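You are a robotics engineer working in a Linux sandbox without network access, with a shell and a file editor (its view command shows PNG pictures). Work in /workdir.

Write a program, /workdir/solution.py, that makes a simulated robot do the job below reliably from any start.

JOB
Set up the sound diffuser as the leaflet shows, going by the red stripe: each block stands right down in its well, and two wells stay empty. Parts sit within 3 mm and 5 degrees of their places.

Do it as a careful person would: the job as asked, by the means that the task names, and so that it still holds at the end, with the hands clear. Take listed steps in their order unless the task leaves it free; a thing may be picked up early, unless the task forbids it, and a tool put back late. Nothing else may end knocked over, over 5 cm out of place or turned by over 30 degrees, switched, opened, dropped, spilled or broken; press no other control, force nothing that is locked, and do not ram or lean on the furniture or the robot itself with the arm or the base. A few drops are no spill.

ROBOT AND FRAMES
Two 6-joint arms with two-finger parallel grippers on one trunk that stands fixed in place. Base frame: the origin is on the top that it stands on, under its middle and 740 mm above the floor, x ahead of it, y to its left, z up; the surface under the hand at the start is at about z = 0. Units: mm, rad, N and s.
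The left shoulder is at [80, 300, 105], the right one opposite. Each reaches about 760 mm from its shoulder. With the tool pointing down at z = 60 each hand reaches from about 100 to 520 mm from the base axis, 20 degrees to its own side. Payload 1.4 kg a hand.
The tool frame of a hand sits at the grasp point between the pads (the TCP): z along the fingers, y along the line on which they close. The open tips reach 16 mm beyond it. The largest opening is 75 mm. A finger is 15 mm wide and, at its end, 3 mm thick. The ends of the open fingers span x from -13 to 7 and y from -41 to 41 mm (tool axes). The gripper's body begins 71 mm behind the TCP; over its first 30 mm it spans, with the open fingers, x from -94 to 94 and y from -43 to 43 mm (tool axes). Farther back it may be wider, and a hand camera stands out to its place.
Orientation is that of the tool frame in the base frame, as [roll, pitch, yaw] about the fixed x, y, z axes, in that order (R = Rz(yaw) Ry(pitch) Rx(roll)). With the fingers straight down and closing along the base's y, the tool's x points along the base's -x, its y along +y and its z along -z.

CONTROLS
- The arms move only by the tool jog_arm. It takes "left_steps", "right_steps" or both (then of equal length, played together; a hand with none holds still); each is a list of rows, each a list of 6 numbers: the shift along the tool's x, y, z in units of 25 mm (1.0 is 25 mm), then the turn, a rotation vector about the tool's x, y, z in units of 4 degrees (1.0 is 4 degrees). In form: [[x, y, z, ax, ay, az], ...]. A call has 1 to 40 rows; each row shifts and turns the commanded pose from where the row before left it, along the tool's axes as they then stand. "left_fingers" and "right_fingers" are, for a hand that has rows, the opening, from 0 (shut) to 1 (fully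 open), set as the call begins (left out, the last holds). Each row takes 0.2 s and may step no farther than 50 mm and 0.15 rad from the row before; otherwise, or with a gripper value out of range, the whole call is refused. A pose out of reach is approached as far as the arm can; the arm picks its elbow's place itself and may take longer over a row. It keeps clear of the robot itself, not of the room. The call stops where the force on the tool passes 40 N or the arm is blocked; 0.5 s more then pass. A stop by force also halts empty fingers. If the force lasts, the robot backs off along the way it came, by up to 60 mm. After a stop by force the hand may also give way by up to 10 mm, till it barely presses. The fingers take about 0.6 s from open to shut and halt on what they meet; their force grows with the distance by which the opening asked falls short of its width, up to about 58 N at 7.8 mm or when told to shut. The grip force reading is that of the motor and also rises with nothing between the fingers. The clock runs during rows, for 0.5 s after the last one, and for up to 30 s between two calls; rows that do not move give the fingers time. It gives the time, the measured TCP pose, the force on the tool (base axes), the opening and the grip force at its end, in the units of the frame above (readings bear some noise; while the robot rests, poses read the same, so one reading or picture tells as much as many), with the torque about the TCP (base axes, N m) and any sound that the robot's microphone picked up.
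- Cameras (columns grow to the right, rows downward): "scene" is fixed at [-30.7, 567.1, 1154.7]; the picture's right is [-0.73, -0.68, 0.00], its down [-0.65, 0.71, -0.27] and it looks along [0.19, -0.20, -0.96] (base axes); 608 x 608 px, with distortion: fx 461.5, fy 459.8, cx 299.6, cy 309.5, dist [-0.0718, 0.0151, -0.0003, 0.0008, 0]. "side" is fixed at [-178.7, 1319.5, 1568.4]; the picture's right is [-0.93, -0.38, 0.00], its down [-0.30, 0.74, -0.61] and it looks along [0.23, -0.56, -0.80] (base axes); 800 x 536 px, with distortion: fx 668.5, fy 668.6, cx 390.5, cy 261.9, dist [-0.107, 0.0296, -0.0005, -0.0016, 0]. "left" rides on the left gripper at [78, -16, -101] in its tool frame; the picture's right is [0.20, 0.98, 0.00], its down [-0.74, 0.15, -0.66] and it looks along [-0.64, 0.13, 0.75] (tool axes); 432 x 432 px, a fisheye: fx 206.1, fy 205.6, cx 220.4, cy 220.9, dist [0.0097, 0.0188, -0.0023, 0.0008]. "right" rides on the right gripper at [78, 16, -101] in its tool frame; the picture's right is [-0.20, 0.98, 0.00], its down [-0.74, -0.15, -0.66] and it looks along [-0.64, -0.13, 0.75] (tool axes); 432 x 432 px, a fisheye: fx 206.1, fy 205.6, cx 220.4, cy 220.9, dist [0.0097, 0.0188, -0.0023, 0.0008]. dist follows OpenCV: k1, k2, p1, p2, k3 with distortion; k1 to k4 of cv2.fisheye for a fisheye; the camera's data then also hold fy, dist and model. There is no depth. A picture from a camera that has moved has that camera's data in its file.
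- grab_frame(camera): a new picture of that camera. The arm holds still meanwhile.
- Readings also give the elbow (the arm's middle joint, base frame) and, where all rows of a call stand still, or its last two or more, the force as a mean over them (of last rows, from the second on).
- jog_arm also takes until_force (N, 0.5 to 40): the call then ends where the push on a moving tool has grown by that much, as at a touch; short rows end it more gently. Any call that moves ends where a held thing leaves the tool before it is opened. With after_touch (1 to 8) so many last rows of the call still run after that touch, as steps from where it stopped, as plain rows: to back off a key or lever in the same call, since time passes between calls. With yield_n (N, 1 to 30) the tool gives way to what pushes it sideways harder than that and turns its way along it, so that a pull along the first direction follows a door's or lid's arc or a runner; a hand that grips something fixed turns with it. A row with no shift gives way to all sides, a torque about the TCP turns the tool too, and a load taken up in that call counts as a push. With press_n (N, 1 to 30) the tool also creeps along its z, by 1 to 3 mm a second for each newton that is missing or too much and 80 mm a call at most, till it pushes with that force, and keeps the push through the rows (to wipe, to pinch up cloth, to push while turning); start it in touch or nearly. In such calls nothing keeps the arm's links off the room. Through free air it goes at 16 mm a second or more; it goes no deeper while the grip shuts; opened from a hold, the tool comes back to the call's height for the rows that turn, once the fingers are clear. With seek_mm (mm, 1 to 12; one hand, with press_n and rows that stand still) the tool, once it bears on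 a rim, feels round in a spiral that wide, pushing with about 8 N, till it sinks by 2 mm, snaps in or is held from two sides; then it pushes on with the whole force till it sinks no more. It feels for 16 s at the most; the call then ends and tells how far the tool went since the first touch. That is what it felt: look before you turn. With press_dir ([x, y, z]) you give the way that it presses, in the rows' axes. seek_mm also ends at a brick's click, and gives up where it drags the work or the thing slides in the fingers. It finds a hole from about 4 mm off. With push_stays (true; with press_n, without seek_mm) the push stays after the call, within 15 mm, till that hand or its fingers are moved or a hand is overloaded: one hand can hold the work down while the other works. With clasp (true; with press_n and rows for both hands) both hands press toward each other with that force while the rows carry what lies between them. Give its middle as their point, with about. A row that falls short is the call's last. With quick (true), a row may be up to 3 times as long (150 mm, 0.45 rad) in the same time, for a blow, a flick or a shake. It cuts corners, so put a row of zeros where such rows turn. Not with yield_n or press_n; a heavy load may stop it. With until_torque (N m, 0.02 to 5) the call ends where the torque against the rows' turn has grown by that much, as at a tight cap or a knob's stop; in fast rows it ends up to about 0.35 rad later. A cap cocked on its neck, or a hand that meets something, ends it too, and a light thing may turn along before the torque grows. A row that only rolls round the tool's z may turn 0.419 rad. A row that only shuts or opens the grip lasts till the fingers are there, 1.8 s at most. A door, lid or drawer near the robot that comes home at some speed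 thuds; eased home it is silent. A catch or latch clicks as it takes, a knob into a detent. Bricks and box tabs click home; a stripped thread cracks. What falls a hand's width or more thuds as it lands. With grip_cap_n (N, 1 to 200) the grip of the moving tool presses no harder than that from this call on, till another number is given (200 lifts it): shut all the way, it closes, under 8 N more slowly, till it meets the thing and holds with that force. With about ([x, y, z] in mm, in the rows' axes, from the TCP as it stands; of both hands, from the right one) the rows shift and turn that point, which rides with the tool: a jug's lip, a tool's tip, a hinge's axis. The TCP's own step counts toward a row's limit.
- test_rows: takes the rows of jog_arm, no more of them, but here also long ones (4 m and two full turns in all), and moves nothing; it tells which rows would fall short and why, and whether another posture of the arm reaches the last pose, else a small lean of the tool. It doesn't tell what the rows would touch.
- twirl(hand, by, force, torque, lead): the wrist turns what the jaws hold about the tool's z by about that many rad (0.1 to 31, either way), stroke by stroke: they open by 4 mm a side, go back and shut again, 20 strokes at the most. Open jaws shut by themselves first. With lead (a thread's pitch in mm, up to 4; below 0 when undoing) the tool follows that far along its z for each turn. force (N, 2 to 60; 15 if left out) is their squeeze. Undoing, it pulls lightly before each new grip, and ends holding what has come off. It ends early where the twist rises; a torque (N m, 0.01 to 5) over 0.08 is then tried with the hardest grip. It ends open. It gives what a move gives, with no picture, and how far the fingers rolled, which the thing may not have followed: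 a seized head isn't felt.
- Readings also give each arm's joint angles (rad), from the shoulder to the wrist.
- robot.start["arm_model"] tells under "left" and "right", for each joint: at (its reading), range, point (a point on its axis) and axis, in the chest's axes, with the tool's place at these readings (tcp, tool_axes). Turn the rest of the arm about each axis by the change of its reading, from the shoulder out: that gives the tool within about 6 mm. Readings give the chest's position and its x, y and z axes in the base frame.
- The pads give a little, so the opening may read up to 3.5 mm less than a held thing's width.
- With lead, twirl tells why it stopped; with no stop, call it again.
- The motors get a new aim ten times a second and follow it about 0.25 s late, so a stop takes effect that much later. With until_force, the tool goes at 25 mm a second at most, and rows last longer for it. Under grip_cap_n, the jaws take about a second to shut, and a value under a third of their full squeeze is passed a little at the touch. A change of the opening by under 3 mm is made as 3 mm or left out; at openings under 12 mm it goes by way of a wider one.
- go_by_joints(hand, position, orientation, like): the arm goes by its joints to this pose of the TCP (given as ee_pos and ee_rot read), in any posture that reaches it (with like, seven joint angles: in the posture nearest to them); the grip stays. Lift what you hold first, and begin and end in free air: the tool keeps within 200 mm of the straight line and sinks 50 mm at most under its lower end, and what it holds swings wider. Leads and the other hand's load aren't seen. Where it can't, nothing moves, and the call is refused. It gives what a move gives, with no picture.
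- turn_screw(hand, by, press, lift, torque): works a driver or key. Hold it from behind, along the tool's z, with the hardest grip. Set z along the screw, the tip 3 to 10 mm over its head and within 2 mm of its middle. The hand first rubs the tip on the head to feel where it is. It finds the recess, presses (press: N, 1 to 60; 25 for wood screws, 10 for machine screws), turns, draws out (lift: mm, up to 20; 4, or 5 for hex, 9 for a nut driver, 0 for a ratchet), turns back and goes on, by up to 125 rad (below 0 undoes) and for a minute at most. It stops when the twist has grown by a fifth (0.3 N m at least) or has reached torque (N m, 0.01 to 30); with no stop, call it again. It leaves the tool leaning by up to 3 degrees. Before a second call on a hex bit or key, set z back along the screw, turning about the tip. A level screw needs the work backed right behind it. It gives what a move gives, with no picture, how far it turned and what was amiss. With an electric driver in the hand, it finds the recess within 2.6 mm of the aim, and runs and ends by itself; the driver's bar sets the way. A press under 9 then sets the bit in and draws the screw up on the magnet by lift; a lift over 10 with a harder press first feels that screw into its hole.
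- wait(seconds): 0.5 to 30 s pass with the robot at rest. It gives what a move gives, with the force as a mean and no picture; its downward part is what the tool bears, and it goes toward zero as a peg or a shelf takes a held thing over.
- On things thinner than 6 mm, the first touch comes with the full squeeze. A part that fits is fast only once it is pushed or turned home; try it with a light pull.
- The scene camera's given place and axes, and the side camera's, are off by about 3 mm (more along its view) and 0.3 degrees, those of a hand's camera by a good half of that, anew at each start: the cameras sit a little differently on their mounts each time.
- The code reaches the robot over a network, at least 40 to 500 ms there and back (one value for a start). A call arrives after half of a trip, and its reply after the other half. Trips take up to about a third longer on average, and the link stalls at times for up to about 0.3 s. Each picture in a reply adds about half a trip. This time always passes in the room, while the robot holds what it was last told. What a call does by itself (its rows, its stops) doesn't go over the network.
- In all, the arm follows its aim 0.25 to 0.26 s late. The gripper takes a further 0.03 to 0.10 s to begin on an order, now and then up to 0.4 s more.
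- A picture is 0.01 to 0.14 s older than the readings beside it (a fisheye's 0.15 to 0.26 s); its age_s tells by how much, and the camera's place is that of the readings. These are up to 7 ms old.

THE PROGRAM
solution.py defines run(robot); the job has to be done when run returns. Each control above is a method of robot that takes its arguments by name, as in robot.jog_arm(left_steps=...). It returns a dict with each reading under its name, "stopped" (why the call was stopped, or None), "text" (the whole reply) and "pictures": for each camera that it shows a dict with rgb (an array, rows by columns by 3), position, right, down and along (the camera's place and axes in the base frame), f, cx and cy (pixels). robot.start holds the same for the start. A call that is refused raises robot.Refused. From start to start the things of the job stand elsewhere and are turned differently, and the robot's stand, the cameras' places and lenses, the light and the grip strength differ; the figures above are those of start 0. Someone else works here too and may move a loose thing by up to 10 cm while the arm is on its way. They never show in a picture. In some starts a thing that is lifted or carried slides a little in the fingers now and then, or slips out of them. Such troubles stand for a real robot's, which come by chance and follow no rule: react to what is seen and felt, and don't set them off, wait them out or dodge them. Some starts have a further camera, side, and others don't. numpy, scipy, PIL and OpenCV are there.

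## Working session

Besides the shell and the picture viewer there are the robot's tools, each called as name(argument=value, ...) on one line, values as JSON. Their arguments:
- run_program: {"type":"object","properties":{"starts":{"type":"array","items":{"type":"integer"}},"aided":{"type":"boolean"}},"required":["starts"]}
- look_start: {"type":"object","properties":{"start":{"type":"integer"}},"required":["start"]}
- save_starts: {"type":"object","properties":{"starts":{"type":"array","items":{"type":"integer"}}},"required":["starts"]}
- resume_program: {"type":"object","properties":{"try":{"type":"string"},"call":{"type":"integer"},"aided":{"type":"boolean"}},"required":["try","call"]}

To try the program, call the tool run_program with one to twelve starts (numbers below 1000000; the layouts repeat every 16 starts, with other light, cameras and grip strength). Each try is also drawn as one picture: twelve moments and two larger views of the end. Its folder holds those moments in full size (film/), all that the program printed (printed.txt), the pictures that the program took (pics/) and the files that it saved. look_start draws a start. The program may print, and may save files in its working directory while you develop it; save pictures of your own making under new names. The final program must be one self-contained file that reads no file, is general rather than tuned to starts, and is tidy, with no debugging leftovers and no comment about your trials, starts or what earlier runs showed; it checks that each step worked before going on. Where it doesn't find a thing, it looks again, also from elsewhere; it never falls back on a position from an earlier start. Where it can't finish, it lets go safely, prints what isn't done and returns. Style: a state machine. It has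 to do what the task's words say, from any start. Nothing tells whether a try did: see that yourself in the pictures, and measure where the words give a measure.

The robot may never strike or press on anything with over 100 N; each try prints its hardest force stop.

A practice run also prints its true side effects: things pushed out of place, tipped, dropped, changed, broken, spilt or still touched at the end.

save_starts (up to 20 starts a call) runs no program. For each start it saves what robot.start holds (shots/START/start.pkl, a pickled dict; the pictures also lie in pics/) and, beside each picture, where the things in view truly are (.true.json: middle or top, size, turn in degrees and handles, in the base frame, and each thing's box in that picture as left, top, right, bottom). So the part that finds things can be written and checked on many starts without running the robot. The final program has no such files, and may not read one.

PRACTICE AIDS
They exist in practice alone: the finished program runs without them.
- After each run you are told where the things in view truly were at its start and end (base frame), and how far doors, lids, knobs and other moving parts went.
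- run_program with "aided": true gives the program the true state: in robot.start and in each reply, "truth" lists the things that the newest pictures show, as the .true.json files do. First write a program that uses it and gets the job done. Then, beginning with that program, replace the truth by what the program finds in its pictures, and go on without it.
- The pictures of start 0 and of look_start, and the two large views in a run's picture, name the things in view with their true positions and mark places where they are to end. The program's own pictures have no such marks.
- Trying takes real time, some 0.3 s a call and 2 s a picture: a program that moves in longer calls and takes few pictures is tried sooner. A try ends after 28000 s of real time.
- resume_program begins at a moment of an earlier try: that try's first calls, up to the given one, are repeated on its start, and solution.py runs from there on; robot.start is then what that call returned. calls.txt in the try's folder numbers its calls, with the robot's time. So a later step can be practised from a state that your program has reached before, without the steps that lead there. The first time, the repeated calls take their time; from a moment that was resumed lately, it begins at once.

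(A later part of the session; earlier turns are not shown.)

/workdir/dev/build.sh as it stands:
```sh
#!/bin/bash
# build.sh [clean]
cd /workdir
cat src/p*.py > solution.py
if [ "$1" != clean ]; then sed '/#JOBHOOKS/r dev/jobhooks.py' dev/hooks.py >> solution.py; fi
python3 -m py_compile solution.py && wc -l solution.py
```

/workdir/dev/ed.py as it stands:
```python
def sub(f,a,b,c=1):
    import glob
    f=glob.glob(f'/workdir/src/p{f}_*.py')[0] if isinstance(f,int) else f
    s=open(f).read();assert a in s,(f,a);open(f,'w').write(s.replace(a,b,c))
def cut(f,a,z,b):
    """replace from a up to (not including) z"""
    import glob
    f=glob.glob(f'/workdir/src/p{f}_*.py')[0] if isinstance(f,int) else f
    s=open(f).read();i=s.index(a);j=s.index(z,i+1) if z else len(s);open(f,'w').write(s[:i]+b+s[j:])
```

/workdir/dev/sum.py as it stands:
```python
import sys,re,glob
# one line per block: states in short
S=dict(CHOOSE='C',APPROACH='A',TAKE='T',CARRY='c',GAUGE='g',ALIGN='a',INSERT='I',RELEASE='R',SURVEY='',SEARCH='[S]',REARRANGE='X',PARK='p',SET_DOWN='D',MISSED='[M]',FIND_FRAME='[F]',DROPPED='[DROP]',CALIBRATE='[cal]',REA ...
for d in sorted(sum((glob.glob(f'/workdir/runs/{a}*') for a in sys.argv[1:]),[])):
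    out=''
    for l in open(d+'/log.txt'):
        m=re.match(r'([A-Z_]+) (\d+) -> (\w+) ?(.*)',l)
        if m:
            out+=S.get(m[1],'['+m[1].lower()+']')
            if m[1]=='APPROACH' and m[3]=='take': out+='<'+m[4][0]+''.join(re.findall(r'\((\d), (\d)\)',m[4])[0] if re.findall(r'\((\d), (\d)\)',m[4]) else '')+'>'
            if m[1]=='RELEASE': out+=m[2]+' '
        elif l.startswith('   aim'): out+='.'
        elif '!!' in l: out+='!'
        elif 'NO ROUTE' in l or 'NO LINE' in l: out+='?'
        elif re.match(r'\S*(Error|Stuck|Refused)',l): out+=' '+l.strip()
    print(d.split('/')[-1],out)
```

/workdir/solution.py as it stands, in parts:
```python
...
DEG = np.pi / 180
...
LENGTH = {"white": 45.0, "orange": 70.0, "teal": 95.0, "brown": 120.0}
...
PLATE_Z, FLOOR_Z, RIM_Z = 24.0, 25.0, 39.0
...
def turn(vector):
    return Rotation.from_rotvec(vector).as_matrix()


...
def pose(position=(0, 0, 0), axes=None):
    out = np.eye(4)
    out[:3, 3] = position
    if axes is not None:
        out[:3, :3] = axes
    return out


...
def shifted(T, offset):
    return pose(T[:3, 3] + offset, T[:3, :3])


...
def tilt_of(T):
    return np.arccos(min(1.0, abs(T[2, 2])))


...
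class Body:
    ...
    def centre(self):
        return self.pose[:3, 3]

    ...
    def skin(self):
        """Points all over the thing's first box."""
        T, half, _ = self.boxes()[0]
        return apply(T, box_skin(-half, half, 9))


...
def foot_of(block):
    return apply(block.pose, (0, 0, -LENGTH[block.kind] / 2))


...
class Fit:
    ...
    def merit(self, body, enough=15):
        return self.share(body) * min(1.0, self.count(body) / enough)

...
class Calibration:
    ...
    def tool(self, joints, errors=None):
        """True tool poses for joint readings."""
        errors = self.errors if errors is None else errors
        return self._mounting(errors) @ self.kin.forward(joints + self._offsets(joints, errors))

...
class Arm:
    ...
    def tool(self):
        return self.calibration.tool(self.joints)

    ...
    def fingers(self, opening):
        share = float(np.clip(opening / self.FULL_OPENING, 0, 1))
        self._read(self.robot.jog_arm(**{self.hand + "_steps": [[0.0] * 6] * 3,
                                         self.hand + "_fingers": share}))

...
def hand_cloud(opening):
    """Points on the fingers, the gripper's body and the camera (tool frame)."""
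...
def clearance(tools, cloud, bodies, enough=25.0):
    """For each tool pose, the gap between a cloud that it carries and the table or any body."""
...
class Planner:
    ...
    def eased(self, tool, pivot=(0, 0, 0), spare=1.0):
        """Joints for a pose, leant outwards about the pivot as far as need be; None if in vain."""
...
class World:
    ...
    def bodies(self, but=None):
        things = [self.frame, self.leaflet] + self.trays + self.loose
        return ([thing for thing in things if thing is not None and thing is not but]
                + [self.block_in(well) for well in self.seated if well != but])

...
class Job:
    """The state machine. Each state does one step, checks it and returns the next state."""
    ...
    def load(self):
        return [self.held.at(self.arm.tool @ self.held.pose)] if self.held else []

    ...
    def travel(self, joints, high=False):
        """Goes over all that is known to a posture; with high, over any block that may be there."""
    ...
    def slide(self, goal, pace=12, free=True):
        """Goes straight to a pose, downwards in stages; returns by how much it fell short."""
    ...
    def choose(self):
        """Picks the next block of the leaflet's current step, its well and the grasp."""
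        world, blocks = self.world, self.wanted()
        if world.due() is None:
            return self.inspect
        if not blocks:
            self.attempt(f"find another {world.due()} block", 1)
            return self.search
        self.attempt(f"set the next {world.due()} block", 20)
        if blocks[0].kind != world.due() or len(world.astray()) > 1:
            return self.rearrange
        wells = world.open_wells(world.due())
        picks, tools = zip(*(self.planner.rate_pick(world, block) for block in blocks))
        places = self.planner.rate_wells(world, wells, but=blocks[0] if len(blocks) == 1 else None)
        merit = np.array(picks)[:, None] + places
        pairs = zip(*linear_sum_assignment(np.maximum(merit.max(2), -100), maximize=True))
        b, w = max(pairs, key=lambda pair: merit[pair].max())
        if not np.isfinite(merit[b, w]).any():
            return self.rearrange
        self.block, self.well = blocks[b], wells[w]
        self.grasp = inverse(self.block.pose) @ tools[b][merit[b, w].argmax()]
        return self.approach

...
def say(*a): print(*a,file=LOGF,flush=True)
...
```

```bash
cd /workdir && python3 - <<'E'
exec(open('/workdir/dev/ed.py').read())
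sub(7,'''        if not np.isfinite(merit[b, w]).any():
            return self.rearrange''','''        if merit[b, w].max() < (-28 if tilt_of(blocks[b].pose) > 10 * DEG else -100):
            return self.rearrange''')
E
cat > dev/drops.py <<'E'

_take=Job.take
def take(s):
    r=_take(s)
    if not hasattr(s,'rng'):
        s.rng=np.random.default_rng(int(abs(s.robot.start['pictures']['scene']['position'][0])*100))
        s.when=[s.rng.integers(0,5),s.rng.integers(5,9),s.rng.integers(9,13),s.rng.integers(13,18)];s.over=s.rng.choice(s.when+[-1]*3)
    w,rng=s.world,s.rng
    if not s.held or len(w.seated) not in s.when: return r
    s.when.remove(len(w.seated));over=len(w.seated)==s.over
    T=s.arm.tool;f=foot_of(s.load()[0])
    for _ in range(50):
        a=rng.uniform(0,6.28)
        if over: p=np.r_[w.frame.centre[:2]+rng.uniform(-1,1,2)*(70,110),max([RIM_Z]+[FLOOR_Z+LENGTH[w.plan[x]] for x in w.seated])+16]
        else: p=f+(0,0,rng.uniform(35,60))
        G=pose(p,turn(np.r_[np.cos(a),np.sin(a),0]*(4 if over else 1500/LENGTH[s.held.kind])*DEG))@pose(-f)@T
        q=s.planner.eased(G,foot_of(s.held))
        if q is not None and clearance(s.calibration.tool(q)[None],np.vstack([hand_cloud(50),s.held.skin()]),w.bodies())[0]>4: break
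    else: return r
    if over: s.travel(q)
    else: s.slide(shifted(T,p-f));s.slide(s.calibration.tool(q))
    s.arm.fingers(52)
    say('DROP',len(REC.log),s.held.kind,p,over)
    return s.dropped
Job.take=take
E
dev/build.sh; cat dev/drops.py >> solution.py
```

```text
2182 solution.py
```

run_program(starts=[19,20,21,22], aided=true)

```text
start 19: the program ran to its end; ended at 1314 s after 445 calls; force stops 0; side effects: none; picture: runs/020_start19/film.png
truly, at the start (base frame, mm): diffuser frame middle [260.0, 260.0, 20.0], turned -90.0 degrees; short block middle [181.0, 503.0, 28.0], turned -92.0 degrees; short block middle [181.0, 88.0, 28.0], turned -88.0 degrees; short block middle [178.0, 570.0, 28.0], turned -89.0 degrees; short block middle [181.0, -180.0, 28.0], turned -85.0 degrees; short block middle [181.0, -113.0, 28.0], turned -89.0 degrees; medium block middle [184.0, 436.0, 40.0], turned -90.0 degrees; medium block middle [175.0, 637.0, 40.0], turned -83.0 degrees; medium block middle [172.0, 703.0, 40.0], turned -87.0 degrees; medium block middle [181.0, 21.0, 40.0], turned -94.0 degrees; long block middle [181.0, -46.0, 53.0], turned -87.0 degrees; long block middle [253.0, 472.0, 53.0], turned -88.0 degrees; long block middle [251.0, -146.0, 53.0], turned -95.0 degrees; long block middle [251.0, -79.0, 53.0], turned -88.0 degrees; extra long block middle [247.0, 606.0, 65.0], turned -89.0 degrees; extra long block middle [244.0, 673.0, 65.0], turned -82.0 degrees
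truly, at the end (base frame, mm): diffuser frame middle [260.0, 260.0, 20.0], turned -90.0 degrees; short block middle [199.0, 301.0, 48.0], turned 91.0 degrees; short block middle [281.0, 178.0, 48.0], turned 90.0 degrees; short block middle [281.0, 342.0, 48.0], turned 180.0 degrees; short block middle [322.0, 301.0, 48.0], turned 0.0 degrees; short block middle [239.0, 219.0, 48.0], turned -89.0 degrees; medium block middle [239.0, 342.0, 60.0], turned -90.0 degrees; medium block middle [321.0, 219.0, 60.0], turned 90.0 degrees; medium block middle [199.0, 178.0, 60.0], turned 90.0 degrees; medium block middle [240.0, 260.0, 60.0], turned -180.0 degrees; long block middle [322.0, 178.0, 73.0], turned 180.0 degrees; long block middle [281.0, 219.0, 73.0], turned -180.0 degrees; long block middle [119.0, 254.0, 18.0], turned -174.0 degrees; long block middle [322.0, 342.0, 73.0], turned 0.0 degrees; extra long block middle [247.0, 606.0, 65.0], turned -89.0 degrees; extra long block middle [244.0, 673.0, 65.0], turned -82.0 degrees
Stopped: the hand can't get at the next teal block
Not done: the brown block in row 1 from the stripe, well 1 from the left.
Not done: the brown block in row 1 from the stripe, well 4 from the left.
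Not done: the teal block in row 2 from the stripe, well 2 from the left.
Not done: the brown block in row 2 from the stripe, well 5 from the left.
Not done: the brown block in row 3 from the stripe, well 2 from the left.
Not done: the brown block in row 4 from the stripe, well 3 from the left.
END t 1313.8 calls 445 real 1714 cpu 174

start 20: the program ran to its end; ended at 1496 s after 462 calls; force stops 0; side effects: none; picture: runs/020_start20/film.png
truly, at the start (base frame, mm): diffuser frame middle [260.0, 260.0, 20.0], turned -90.0 degrees; short block middle [181.0, 499.0, 28.0], turned -95.0 degrees; short block middle [181.0, 88.0, 28.0], turned -88.0 degrees; short block middle [181.0, 566.0, 28.0], turned -92.0 degrees; short block middle [181.0, -180.0, 28.0], turned -85.0 degrees; short block middle [181.0, -113.0, 28.0], turned -89.0 degrees; medium block middle [181.0, 432.0, 40.0], turned -93.0 degrees; medium block middle [181.0, 633.0, 40.0], turned -86.0 degrees; medium block middle [181.0, 700.0, 40.0], turned -90.0 degrees; medium block middle [181.0, 21.0, 40.0], turned -94.0 degrees; long block middle [181.0, -46.0, 53.0], turned -87.0 degrees; long block middle [251.0, 466.0, 53.0], turned -91.0 degrees; long block middle [251.0, -146.0, 53.0], turned -95.0 degrees; long block middle [251.0, -79.0, 53.0], turned -88.0 degrees; extra long block middle [251.0, 600.0, 65.0], turned -92.0 degrees; extra long block middle [251.0, 667.0, 65.0], turned -85.0 degrees
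truly, at the end (base frame, mm): diffuser frame middle [260.0, 260.0, 20.0], turned -90.0 degrees; short block middle [198.0, 301.0, 48.0], turned -180.0 degrees; short block middle [281.0, 178.0, 48.0], turned 90.0 degrees; short block middle [239.0, 219.0, 48.0], turned 90.0 degrees; short block middle [321.0, 301.0, 48.0], turned 0.0 degrees; short block middle [280.0, 342.0, 48.0], turned 90.0 degrees; medium block middle [239.0, 342.0, 60.0], turned -91.0 degrees; medium block middle [322.0, 219.0, 60.0], turned 90.0 degrees; medium block middle [198.0, 178.0, 60.0], turned 90.0 degrees; medium block middle [240.0, 260.0, 60.0], turned 180.0 degrees; long block middle [240.0, 301.0, 73.0], turned -179.0 degrees; long block middle [280.0, 219.0, 73.0], turned -180.0 degrees; long block middle [322.0, 342.0, 73.0], turned 0.0 degrees; long block middle [321.0, 178.0, 73.0], turned -90.0 degrees; extra long block middle [239.0, 178.0, 85.0], turned -180.0 degrees; extra long block middle [280.0, 301.0, 85.0], turned -179.0 degrees
Done: all 18 blocks stand in their wells.
END t 1495.8 calls 462 real 1854 cpu 168

start 21: the program ran to its end; ended at 1701 s after 537 calls; force stops 0; side effects: none; picture: runs/020_start21/film.png
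truly, at the start (base frame, mm): diffuser frame middle [260.0, 260.0, 20.0], turned -90.0 degrees; short block middle [181.0, 499.0, 28.0], turned -95.0 degrees; short block middle [181.0, 88.0, 28.0], turned -88.0 degrees; short block middle [181.0, 566.0, 28.0], turned -92.0 degrees; short block middle [181.0, -180.0, 28.0], turned -85.0 degrees; short block middle [181.0, -113.0, 28.0], turned -89.0 degrees; medium block middle [181.0, 432.0, 40.0], turned -93.0 degrees; medium block middle [181.0, 633.0, 40.0], turned -86.0 degrees; medium block middle [181.0, 700.0, 40.0], turned -90.0 degrees; medium block middle [181.0, 21.0, 40.0], turned -94.0 degrees; long block middle [181.0, -46.0, 53.0], turned -87.0 degrees; long block middle [251.0, 466.0, 53.0], turned -91.0 degrees; long block middle [251.0, -146.0, 53.0], turned -95.0 degrees; long block middle [251.0, -79.0, 53.0], turned -88.0 degrees; extra long block middle [251.0, 600.0, 65.0], turned -92.0 degrees; extra long block middle [251.0, 667.0, 65.0], turned -85.0 degrees
truly, at the end (base frame, mm): diffuser frame middle [260.0, 260.0, 20.0], turned -90.0 degrees; short block middle [199.0, 301.0, 48.0], turned 90.0 degrees; short block middle [240.0, 219.0, 48.0], turned 90.0 degrees; short block middle [321.0, 301.0, 48.0], turned 0.0 degrees; short block middle [280.0, 178.0, 48.0], turned 0.0 degrees; short block middle [281.0, 342.0, 48.0], turned 90.0 degrees; medium block middle [322.0, 219.0, 60.0], turned -89.0 degrees; medium block middle [199.0, 178.0, 60.0], turned 0.0 degrees; medium block middle [239.0, 342.0, 60.0], turned 90.0 degrees; medium block middle [240.0, 260.0, 60.0], turned -180.0 degrees; long block middle [321.0, 342.0, 73.0], turned 90.0 degrees; long block middle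 [281.0, 219.0, 73.0], turned -180.0 degrees; long block middle [321.0, 178.0, 73.0], turned -91.0 degrees; long block middle [239.0, 301.0, 73.0], turned -91.0 degrees; extra long block middle [198.0, 219.0, 85.0], turned 180.0 degrees; extra long block middle [239.0, 178.0, 85.0], turned -180.0 degrees
Done: all 18 blocks stand in their wells.
END t 1700.8 calls 537 real 2082 cpu 197

start 22: the program ran to its end; ended at 1502 s after 499 calls; force stops 0; side effects: none; picture: runs/020_start22/film.png
truly, at the start (base frame, mm): diffuser frame middle [260.0, 260.0, 20.0], turned -90.0 degrees; short block middle [184.0, 500.0, 28.0], turned -96.0 degrees; short block middle [181.0, 88.0, 28.0], turned -88.0 degrees; short block middle [185.0, 567.0, 28.0], turned -93.0 degrees; short block middle [181.0, -180.0, 28.0], turned -85.0 degrees; short block middle [181.0, -113.0, 28.0], turned -89.0 degrees; medium block middle [183.0, 433.0, 40.0], turned -94.0 degrees; medium block middle [186.0, 634.0, 40.0], turned -87.0 degrees; medium block middle [187.0, 701.0, 40.0], turned -91.0 degrees; medium block middle [181.0, 21.0, 40.0], turned -94.0 degrees; long block middle [181.0, -46.0, 53.0], turned -87.0 degrees; long block middle [253.0, 466.0, 53.0], turned -92.0 degrees; long block middle [251.0, -146.0, 53.0], turned -95.0 degrees; long block middle [251.0, -79.0, 53.0], turned -88.0 degrees; extra long block middle [255.0, 600.0, 65.0], turned -93.0 degrees; extra long block middle [256.0, 667.0, 65.0], turned -86.0 degrees
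truly, at the end (base frame, mm): diffuser frame middle [260.0, 260.0, 20.0], turned -90.0 degrees; short block middle [239.0, 219.0, 48.0], turned 90.0 degrees; short block middle [280.0, 178.0, 48.0], turned 90.0 degrees; short block middle [199.0, 301.0, 48.0], turned -180.0 degrees; short block middle [281.0, 342.0, 48.0], turned 0.0 degrees; short block middle [322.0, 301.0, 48.0], turned 0.0 degrees; medium block middle [322.0, 219.0, 60.0], turned -90.0 degrees; medium block middle [199.0, 178.0, 60.0], turned 0.0 degrees; medium block middle [240.0, 342.0, 60.0], turned 89.0 degrees; medium block middle [240.0, 260.0, 60.0], turned 180.0 degrees; long block middle [322.0, 178.0, 73.0], turned 0.0 degrees; long block middle [280.0, 219.0, 73.0], turned -180.0 degrees; long block middle [322.0, 342.0, 73.0], turned 0.0 degrees; long block middle [240.0, 301.0, 73.0], turned 90.0 degrees; extra long block middle [198.0, 219.0, 85.0], turned -180.0 degrees; extra long block middle [198.0, 342.0, 85.0], turned -180.0 degrees
Done: all 18 blocks stand in their wells.
END t 1501.7 calls 499 real 1929 cpu 186
```

```bash
cd /workdir && ls && ls runs | tail -20 && python3 dev/sum.py 020 && wc -l src/*.py solution.py
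```

```text
__pycache__
dev
pics
runs
shots
solution.py
src
start0
v
017_start10
017_start2
017_start3
017_start5
018_start11
018_start12
018_start6
018_start7
018_start8
018_start9
019_start13
019_start14
019_start15
019_start16
019_start17
019_start18
020_start19
020_start20
020_start21
020_start22
020_start19 [F][cal][read]CA<w01>Tc.g.aIR58 CA<w31>Tc.g...aIR78 CA<w24>Tc.g.aIR95 CA<w20>T[DROP][S]CA<w20>Tc..gc.g..aIR142 CA<w13>Tc.g..aIR160 CA<o10>Tc.g.aIR175 CA<o04>T[DROP][S]CA<o04>Tc.g..aIR217 CA<o33>T!c[DROP][S]CA<o33>Tc.g.aIR255 CA<o12>Tc.g..aIR273 CA<t30>Tc.g..aIc.g.aIR296 CA<t34>T!c[DROP][S]CA<t23>Tc..gc.g..aIc.g.aIc.g.aIc.g..aIc.g...aIc.g..aIc.g.aIR383 CA<t34>T[DROP][S]CA<t34>Tc.g..aIR429 CX!A[M][S]C Stuck: the hand can't get at the next teal block[give_up][fin]
020_start20 [F][cal][read]CA<w13>T[DROP][S]CA<w13>Tc.g.aIR81 CA<w24>Tc.g..aIR100 CA<w01>Tc.g.aIR115 CA<w31>Tc.g..aIR133 CA<w20>Tc.g.aIR150 CA<o04>T[DROP][S]CA<o10>Tc.g.aIR188 CA<o04>Tc.g..aIR208 CA<o33>Tc.g.aIR225 CA<o12>Tc.g.aIR240 CA<t30>T[DROP][S]CA<t30>Tc..gc.g.aIR285 CA<t34>Tc.g..aIR302 CA<t23>Tc.g.aIR319 CA<t11>Tc.g....aIR342 CA<b32>T[DROP][S]CA<b32>Tc.g.aIR380 CA<b03>Tc.g..aIR397 CA<b00>Tc.g....aIR419 CA<b21>Tc.g.aIR436 CA<b14>Tc.g..aIR455 C[inspect][fin]
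020_start21 [F][cal][read][S]CA<w01>Tc.g.aIR92 CA<w13>Tc.g.aIR108 CA[M][S]CA<w24>T[DROP][S]CA<w31>Tc.g..aIR166 CA<w24>Tc.g..aIR184 CA<w20>Tc.g.aIR200 CA<o33>Tc.g.aIR215 CA<o10>Tc.g.aIR232 CA<o04>Tc.g.aIR251 CA[M][S]CA<o12>T[DROP][S]CA<o12>Tc.!.gc.g...aIR318 CA<t30>T[DROP][S]CA<t30>Tc.g.aIR361 CA<t34>Tc.g.aIR376 CA<t23>Tc.g.aIR393 CA<t11>Tc.g..aIR411 CA<b32>Tc.g.aIR428 CA<b03>Tc.g.aIR444 CA<b21>Tc.g..aIR463 CA<b00>Tc.g....aIR485 CA<b14>T![DROP][S]CA<b14>Tc.g...aIR530 C[inspect][fin]
020_start22 [F][cal][read]CA<w13>Tc.g.aIR58 CA<w20>Tc.g.aIR73 CA<w31>T[DROP]![S]CA<w24>Tc.g..aIR116 CA<w01>Tc.g.aIR132 CA<w31>Tc.g.aIR149 CA<o33>T[DROP][S]CA<o33>Tc.g..aIR189 CA<o10>Tc.g.aIR207 CA<o04>Tc.g.aIR226 CA<o12>Tc.g.aIR241 CA<t30>Tc..gc.g.aIR262 CA<t34>Tc.g..aIR280 CA<t23>T[DROP][S]CA<t23>Tc.g..aIR322 CA<t11>Tc.g.aIR338 CA<b32>T[DROP][S]CA<b32>Tc.g.aIc.g.aIc.g......aIR400 CA<b03>Tc.g..aIR418 CA<b00>Tc.g.aIR435 CA<b21>Tc.g...aIR456 CXA<b>TcpgcpgDCA<b14>Tc.g..aIR492 C[inspect][fin]
   217 src/p0_head.py
   388 src/p1_view.py
   400 src/p2_find.py
    97 src/p3_kin.py
   162 src/p4_arm.py
   199 src/p5_plan.py
   150 src/p6_world.py
   489 src/p7_job.py
  2207 solution.py
  4309 total
```

```bash
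cd /workdir && cat src/p7*.py
```

```text
# ---------------------------------------------------------------- the job

class Stuck(Exception):
    """The job can't go on."""


# Where the hand looks at the frame from to calibrate: ahead, left, height, heading and lean.
CALIBRATION_POSES = [(0, 0, 170, 0, 5), (0, -170, 190, 50, 0), (110, 0, 170, 0, 0),
                     (0, 0, 165, -80, -25), (20, 0, 255, 10, 28), (-40, 50, 205, 18, 25),
                     (0, 30, 165, 95, -25), (-50, 200, 190, -45, 0)]
SEARCH_SPOTS = [(radius, bearing * DEG) for radius in (230, 400) for bearing in range(-75, 101, 25)]
GAUGE_STEPS = [(0, 25, 10), (0, -25, 10), (25, 0, 5), (-25, 0, 5)]
CLOSE_UP_POSES = [(20, 110, 195, -35, 0), (0, 0, 195, 0, 0), (20, -110, 195, 35, 0)]
FEELING_STEPS = [(0, 0, 0), (2, 0, 0), (-2, 0, 0), (0, 2, 0), (0, -2, 0), (4, 0, 0), (-4, 0, 0)]
ABOVE_RIM = RIM_Z + 4 - FLOOR_Z


class Job:
    """The state machine. Each state does one step, checks it and returns the next state."""

    def __init__(self, robot):
        self.robot = robot
        self.arm = Arm(robot, "left")
        self.calibration = self.arm.calibration
        self.planner = Planner(self.calibration)
        self.world = World()
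        self.tries = collections.Counter()
        self.readings = []  # of the leaflet
        self.lost = []  # points where something has gone amiss
        self.examined = []  # blocks that have just been seen from several sides
        self.block = self.grasp = None  # the block to be taken, and the tool's pose in it
        self.held = None  # the block in the tool's frame
        self.well = None  # where it is to go; None to set it down on the table
        self.place = self.seat = None  # its pose there, in the base frame and in the diffuser's
        self.misses = 0

    def run(self):
        state = self.withdraw
        while state:
            try:
                state = state()
            except Stuck as trouble:
                print("Stopped:", trouble)
                state = self.give_up

    # -- moving and looking

    def attempt(self, what, limit):
        key = what, len(self.world.seated)
        self.tries[key] += 1
        if self.tries[key] > limit:
            raise Stuck("could not " + what)

    def load(self):
        return [self.held.at(self.arm.tool @ self.held.pose)] if self.held else []

    def holding(self):
        return SIDE - 6 < self.arm.opening < SIDE + 3

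    def pivot(self):
        return foot_of(self.held) if self.held else np.zeros(3)

    def travel(self, joints, high=False):
        """Goes over all that is known to a posture; with high, over any block that may be there."""
        if joints is None:
            return False
        world, cloud = self.world, hand_cloud(self.arm.opening)
        if self.held:
            cloud = np.vstack([cloud, self.held.skin()])
        wary = high or world.missing(self.load())
        bodies = world.bodies() + [UNKNOWN if wary else world.table]
        legs = self.planner.route(self.arm.joints, joints, cloud, self.pivot(), bodies)
        if legs is None or not self.arm.follow(legs, 36):
            return False
        return self.arm.trim()

    def slide(self, goal, pace=12, free=True):
        """Goes straight to a pose, downwards in stages; returns by how much it fell short."""
        path = self.planner.line(self.arm.joints, goal, self.pivot())
        if path is None:
            return np.inf
        stages = int(max(0, (self.arm.tool - goal)[2, 3]) / 38) + 1
        marks = np.unique(np.linspace(0, len(path) - 1, stages + 1).round().astype(int))
        for first, last in zip(marks, marks[1:]):
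            went = self.arm.follow([path[first:last + 1]], pace, 1.2, settle=last == marks[-1])
            if not went or self.arm.short_of(path[last]) > 10:
                break
        short = self.arm.short_of(path[-1])
        if free and short < 6:
            self.arm.trim()
        return short

    def lookout(self, radius, bearing):
        z = 200 if self.held is None else 145 + LENGTH[self.held.kind]
        return self.planner.posture(np.clip(radius + 50, 200, 470), bearing, z)

    def spot_of(self, point):
        return norm((point - self.arm.kin.base)[:2]), self.planner.bearing(point)

    def look(self):
        view = self.arm.look()
        view.measure_light(self.world.bodies())
        return view

    def overview(self):
        """The scene camera's view, put together from pictures with the arm swung to either side."""
        whole, close_views = None, []
        side = np.sign(self.planner.bearing(self.arm.tool[:3, 3]) + 0.1)
        for bearing in (15 + 60 * side, 15 - 60 * side):
            self.travel(self.lookout(150, bearing * DEG), high=True)
            if self.calibration.sightings:
                close_views.append(self.look())
            view = View(self.robot.grab_frame(camera="scene")["pictures"]["scene"])
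            view.mask_balls(self.arm.kin.outline(self.arm.joints))
            whole = whole or view
            fresh = view.usable > whole.usable
            whole.rgb[fresh], whole.usable[fresh] = view.rgb[fresh], 1
        whole.measure_light(self.world.bodies())
        self.world.table = Table(whole, close_views, self.world.bodies())
        return whole

    def views_of(self, spots):
        for spot in spots:
            if self.travel(self.lookout(*spot), high=True):
                yield self.look()

    def views_about(self, point, places):
        """Views from places that are given from a point, facing away from the arm's base."""
        radius, bearing = self.spot_of(point)
        facing = level_pose(*self.arm.kin.base, bearing) @ pose((np.clip(radius, 190, 480), 0, 0))
        for *place, heading, lean in places:
            tool = facing @ pose(place, tool_axes(heading * DEG, lean * DEG))
            if self.travel(self.planner.eased(tool), high=True):
                yield self.look()

    def views_round(self, point):
        """Ever wider views in search of something that was last seen at a point."""
        yield self.look()
        yield from self.views_of([self.spot_of(point)])
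        yield self.overview()
        bearing = self.planner.bearing(point)
        yield from self.views_of(sorted(SEARCH_SPOTS, key=lambda spot: abs(spot[1] - bearing)))

    def suspects(self):
        """Points where a missing block may be, from ever wider views."""
        while self.lost:
            yield self.lost.pop()
        for view in itertools.chain([self.world.table.view], self.views_of(SEARCH_SPOTS)):
            for kind in self.world.missing():
                yield from self.world.stray([view], kind).spots()[:2]

    # -- states: getting ready

    def withdraw(self):
        """Draws both hands in and swings the right arm out of the left one's way."""
        for arm, bearing in ((Arm(self.robot, "right"), -80 * DEG), (self.arm, 75 * DEG)):
            stops = [arm.joints] + [Planner(arm.calibration).posture(200, b, 200) for b in (0, bearing)]
            if not arm.follow([np.linspace(a, b, 20) for a, b in zip(stops, stops[1:])], 36):
                raise Stuck("could not draw the " + arm.hand + " arm in")
        return self.find_frame

    def find_frame(self):
        world = self.world
        self.attempt("find the frame", 4)
        if world.frame:
            views = self.views_round(world.frame.centre)
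        else:
            views = itertools.chain([self.overview()], self.views_of(SEARCH_SPOTS))
        for view in views:
            if world.find_frame(view, self.load()):
                return self.carry if self.held else self.search if world.plan else self.calibrate
        return self.find_frame

    def calibrate(self):
        self.attempt("calibrate the arm on the frame", 3)
        world, calibration = self.world, self.calibration
        misfit = 0
        for view in self.views_about(world.frame.centre, CALIBRATION_POSES):
            if world.match_frame(view, [], calibration.doubt(self.arm.joints),
                                 24 if calibration.sightings else 45):
                misfit = calibration.learn(self.arm.joints, view.pose)
                self.readings.append(read_leaflet(view))
        frame = find_frame(self.overview(), [], [])
        moved = frame is not None and frame.offset(world.frame) > 4
        if len(calibration.sightings) >= 6 and misfit < 4 and not moved:
            return self.read_plan
        calibration.forget()
        world.frame = frame
        return self.calibrate if frame else self.find_frame

    def read_plan(self):
        """Takes the plan once two pictures of the leaflet agree on it."""
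        def more_readings():
            for bearing, lean in itertools.product(range(-5, 60, 9), (25, 12)):
                if self.travel(self.planner.posture(210, bearing * DEG, 190, lean * DEG), high=True):
                    yield read_leaflet(self.look())

        plans = []
        for plan, leaflet in itertools.chain(self.readings, more_readings()):
            if plan and plan in plans:
                self.world.plan, self.world.leaflet = plan, leaflet
                return self.survey
            plans.append(plan)
        raise Stuck("could not read the leaflet")

    def survey(self):
        """Finds the trays and the blocks, and looks at each block from close by."""
        world = self.world
        world.trays = find_trays(world.table.view, world.frame)
        world.take_stock(world.table.view)
        blocks = sorted(world.loose, key=lambda block: -block.centre[1])
        for view in self.views_of(self.spot_of(block.centre) for block in blocks
                                  if not block.seen_close and block in world.loose):
            world.take_stock(view)
        world.table.note_clutter(world.bodies())
        return self.search if world.missing() else self.choose

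    def search(self):
        """Looks from several sides where something has gone amiss, then wherever a block may be."""
        self.attempt("find the next block", 10)
        world, tried = self.world, []
        self.overview()
        for point in self.suspects():
            if any(norm((point - other)[:2]) < 70 for other in tried):
                continue
            tried.append(point)
            views = list(self.views_about(point, CLOSE_UP_POSES))
            if world.frame.distance(point * (1, 1, 0)) < 30:
                views = [view for view in views if world.track_frame(view) is not None]
                if not views:
                    self.lost.append(point)
                    return self.find_frame
                world.check_seats(views, world.seated)
            if views:
                self.examined += world.examine(views, point)
            if not world.missing():
                break
        world.table.note_clutter(world.bodies())
        return self.choose

    # -- states: taking a block

    def wanted(self):
        """The blocks of which one has to be taken next."""
        world = self.world
        return world.astray()[:1] or [block for block in world.loose if block.kind == world.due()]

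    def choose(self):
        """Picks the next block of the leaflet's current step, its well and the grasp."""
        world, blocks = self.world, self.wanted()
        if world.due() is None:
            return self.inspect
        if not blocks:
            self.attempt(f"find another {world.due()} block", 1)
            return self.search
        self.attempt(f"set the next {world.due()} block", 20)
        if blocks[0].kind != world.due() or len(world.astray()) > 1:
            return self.rearrange
        wells = world.open_wells(world.due())
        picks, tools = zip(*(self.planner.rate_pick(world, block) for block in blocks))
        places = self.planner.rate_wells(world, wells, but=blocks[0] if len(blocks) == 1 else None)
        merit = np.array(picks)[:, None] + places
        pairs = zip(*linear_sum_assignment(np.maximum(merit.max(2), -100), maximize=True))
        b, w = max(pairs, key=lambda pair: merit[pair].max())
        if merit[b, w].max() < (-28 if tilt_of(blocks[b].pose) > 10 * DEG else -100):
            return self.rearrange
        self.block, self.well = blocks[b], wells[w]
        self.grasp = inverse(self.block.pose) @ tools[b][merit[b, w].argmax()]
        return self.approach

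    def rearrange(self):
        """Picks a block to set down on the table: a wanted one, else one that is in its way."""
        world, blocks = self.world, self.wanted()
        skin = np.vstack([block.skin() for block in blocks])
        gaps = {block: block.distance(skin).min() for block in world.loose if block not in blocks}
        for block in blocks + sorted((b for b in gaps if gaps[b] < 90), key=gaps.get):
            merit, tools = self.planner.rate_pick(world, block)
            if np.isfinite(merit).any():
                merit += np.maximum(self.planner.detours(world, block)[2], -1000)
                self.block, self.well = block, None
                self.grasp = inverse(block.pose) @ tools[merit.argmax()]
                return self.approach
        raise Stuck(f"the hand can't get at the next {blocks[0].kind} block")

    def approach(self):
        """Goes over the block and makes sure that it is where it is thought to be."""
        world, block = self.world, self.block
        planned = block.pose @ self.grasp
        self.arm.fingers(PICK_OPENING)
        if not self.travel(self.planner.eased(raised(planned, HOVER))):
            return self.missed
        count = len(world.loose)
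        blocks = [b for b in world.near(block.centre, 130) if b is block or b not in self.examined]
        fitting, _ = world.confirm([self.look()], blocks)
        if len(world.loose) < count or block not in fitting + self.examined:
            return self.missed
        change = twist_between(planned, block.pose @ self.grasp)
        return self.take if norm(change[:3]) < 7 and norm(change[3:]) < 6 * DEG else self.choose

    def take(self):
        goal = self.block.pose @ self.grasp
        if self.slide(raised(goal, HOVER - 5)) < 5 and self.slide(goal) < 5:
            self.arm.fingers(0)
            if self.holding():
                self.world.loose.remove(self.block)
                sides = inverse(self.arm.tool) @ self.block.pose @ SYMMETRIES
                self.held = self.block.at(gripped(max(sides, key=lambda T: 3 * T[1, 1] - T[2, 2])))
                self.misses, self.examined = 0, []
                return self.carry
            self.arm.fingers(PICK_OPENING)
        self.slide(raised(goal, HOVER))
        return self.missed

    def missed(self):
        self.planner.failures.append(self.block.pose @ self.grasp)
        self.lost.append(self.block.centre)
        return self.search

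    def dropped(self):
        self.lost.append(self.load()[0].centre)
        self.held = None
        self.arm.fingers(PICK_OPENING)
        return self.search

    # -- states: setting a block down

    def target(self, height):
        """The tool's pose with the held block this high over its place."""
        return shifted(self.place @ inverse(self.held.pose), (0, 0, height))

    def bring(self, height):
        arrived = self.travel(self.planner.eased(self.target(height), self.pivot()))
        if not self.holding():
            return self.dropped
        if not arrived:
            self.planner.failures.append(self.target(0))
        return self.gauge if arrived else self.carry

    def carry(self):
        """Brings the block over its well, or over another one that suits the way it is held."""
        self.attempt("set the held block down", 30)
        world = self.world
        if self.well and self.misses < len(FEELING_STEPS):
            for well in [self.well] + world.open_wells(self.held.kind):
                places = world.block_in(well).pose @ SYMMETRIES
                merit = self.planner.rate(places @ inverse(self.held.pose), world.bodies(),
                                          RELEASE_OPENING, world.rise(well))
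                if np.isfinite(merit).any():
                    self.place = places[merit.argmax()] @ pose(FEELING_STEPS[self.misses])
                    self.well, self.seat = well, inverse(world.frame.pose) @ self.place
                    return self.bring(world.rise(well))
        return self.park

    def park(self):
        """Brings the block over a free spot of the table, from where it can be taken better."""
        blocks, onward, _ = self.planner.detours(self.world, self.held)
        places = np.reshape([block.pose @ SYMMETRIES for block in blocks], (-1, 4, 4))
        merit = self.planner.rate(places @ inverse(self.held.pose), self.world.obstacles(),
                                  RELEASE_OPENING, HOVER)
        if not np.isfinite(merit).any():
            raise Stuck("there is no room to set a block down")
        merit += np.repeat(np.maximum(onward, -1000), len(SYMMETRIES))
        self.well, self.place = None, places[merit.argmax()]
        return self.bring(25)

    def aim(self, view):
        """Takes the block's place from where this view has the frame; False if that has gone."""
        frame = self.world.track_frame(view, self.load())
        if frame is not None:
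            self.place = frame @ self.seat
        return frame is not None

    def gauge(self):
        """Sees how the block sits in the fingers. Two views have to agree on any slide."""
        opinions, start = [self.held], self.arm.tool
        for step in GAUGE_STEPS:
            view = self.look()
            if not self.holding():
                return self.dropped
            seen = match_load(view, self.held, self.arm.tool, self.world.bodies())
            if self.well and not self.aim(view):
                return self.find_frame
            if min(seen.offset(other) for other in opinions) < 3:
                break
            opinions.append(seen)
            self.slide(shifted(start, step))
        self.held = seen
        if len(opinions) == 1:
            return self.align if self.well else self.set_down
        self.misses = min(self.misses, 1)
        return self.carry

    def align(self):
        """Steers the block down between its neighbours till it hangs just over its well."""
        for tolerance in np.arange(1.0, 3.5, 0.3):
            off = foot_of(self.load()[0]) - foot_of(self.held.at(self.place))
            if norm(off[:2]) < tolerance and off[2] < ABOVE_RIM + 5:
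                return self.insert
            short = self.slide(self.target(off[2] if norm(off[:2]) > 3 else ABOVE_RIM))
            if not self.holding():
                return self.dropped
            if short > 6 or not self.aim(self.look()):
                break
        self.misses += 1
        return self.carry

    def insert(self):
        short = self.slide(self.target(-1.5), pace=5, free=False)
        if not self.holding():
            return self.dropped
        self.misses += 1
        return self.release if short < 6 + self.misses / 2 else self.carry

    def let_go(self):
        self.arm.fingers(RELEASE_OPENING)
        above, self.held = self.target(30), None
        self.slide(above, pace=16)

    def release(self):
        """Lets go in the well and sees that the block stays right down in it."""
        self.let_go()
        world, view = self.world, self.look()
        world.seated.append(self.well)
        if world.track_frame(view) is not None:
            world.check_seats([view], [self.well])
        if self.well in world.seated:
            return self.choose
        self.lost.append(self.place[:3, 3])
        return self.search

    def set_down(self):
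        short = self.slide(self.target(-2), pace=6, free=False)
        if not self.holding():
            return self.dropped
        if short > 12:
            self.planner.failures.append(self.target(0))
            return self.carry
        self.world.loose.append(self.held.at(self.place))
        self.let_go()
        if self.world.confirm([self.look()], self.world.loose[-1:])[0]:
            return self.choose
        self.lost.append(self.place[:3, 3])
        return self.search

    # -- states: the end

    def inspect(self):
        """Looks over the whole diffuser from several sides."""
        self.attempt("check the finished diffuser", 3)
        world = self.world
        views = [view for view in self.views_about(world.frame.centre, CLOSE_UP_POSES)
                 if world.track_frame(view) is not None]
        if not views:
            return self.find_frame
        world.check_seats(views, world.seated)
        if world.due() is None:
            return self.finish
        self.lost.append(world.frame.centre)
        return self.search

    def give_up(self):
        """Puts a held block back where it came from or, failing that, down where it is."""
        if self.held:
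            self.place = self.block.pose @ self.grasp @ self.held.pose
            if not self.travel(self.planner.eased(self.target(25), self.pivot())):
                load = self.load()[0]
                self.place = shifted(load.pose, (0, 0, -load.corners()[:, 2].min()))
            self.slide(self.target(0), pace=6, free=False)
            self.place = self.load()[0].pose
            self.let_go()
        return self.finish

    def finish(self):
        """Takes the hand clear and says how the job stands."""
        world = self.world
        self.travel(self.lookout(200, 80 * DEG), high=True)
        if not world.plan:
            print("Not done: no block has been set.")
        for row, col in sorted(set(world.plan) - set(world.seated)):
            print(f"Not done: the {world.plan[row, col]} block in row {row + 1} from the stripe,",
                  f"well {col + 1} from the left.")
        if world.plan and world.due() is None:
            print(f"Done: all {len(world.seated)} blocks stand in their wells.")


def run(robot):
    Job(robot).run()
```

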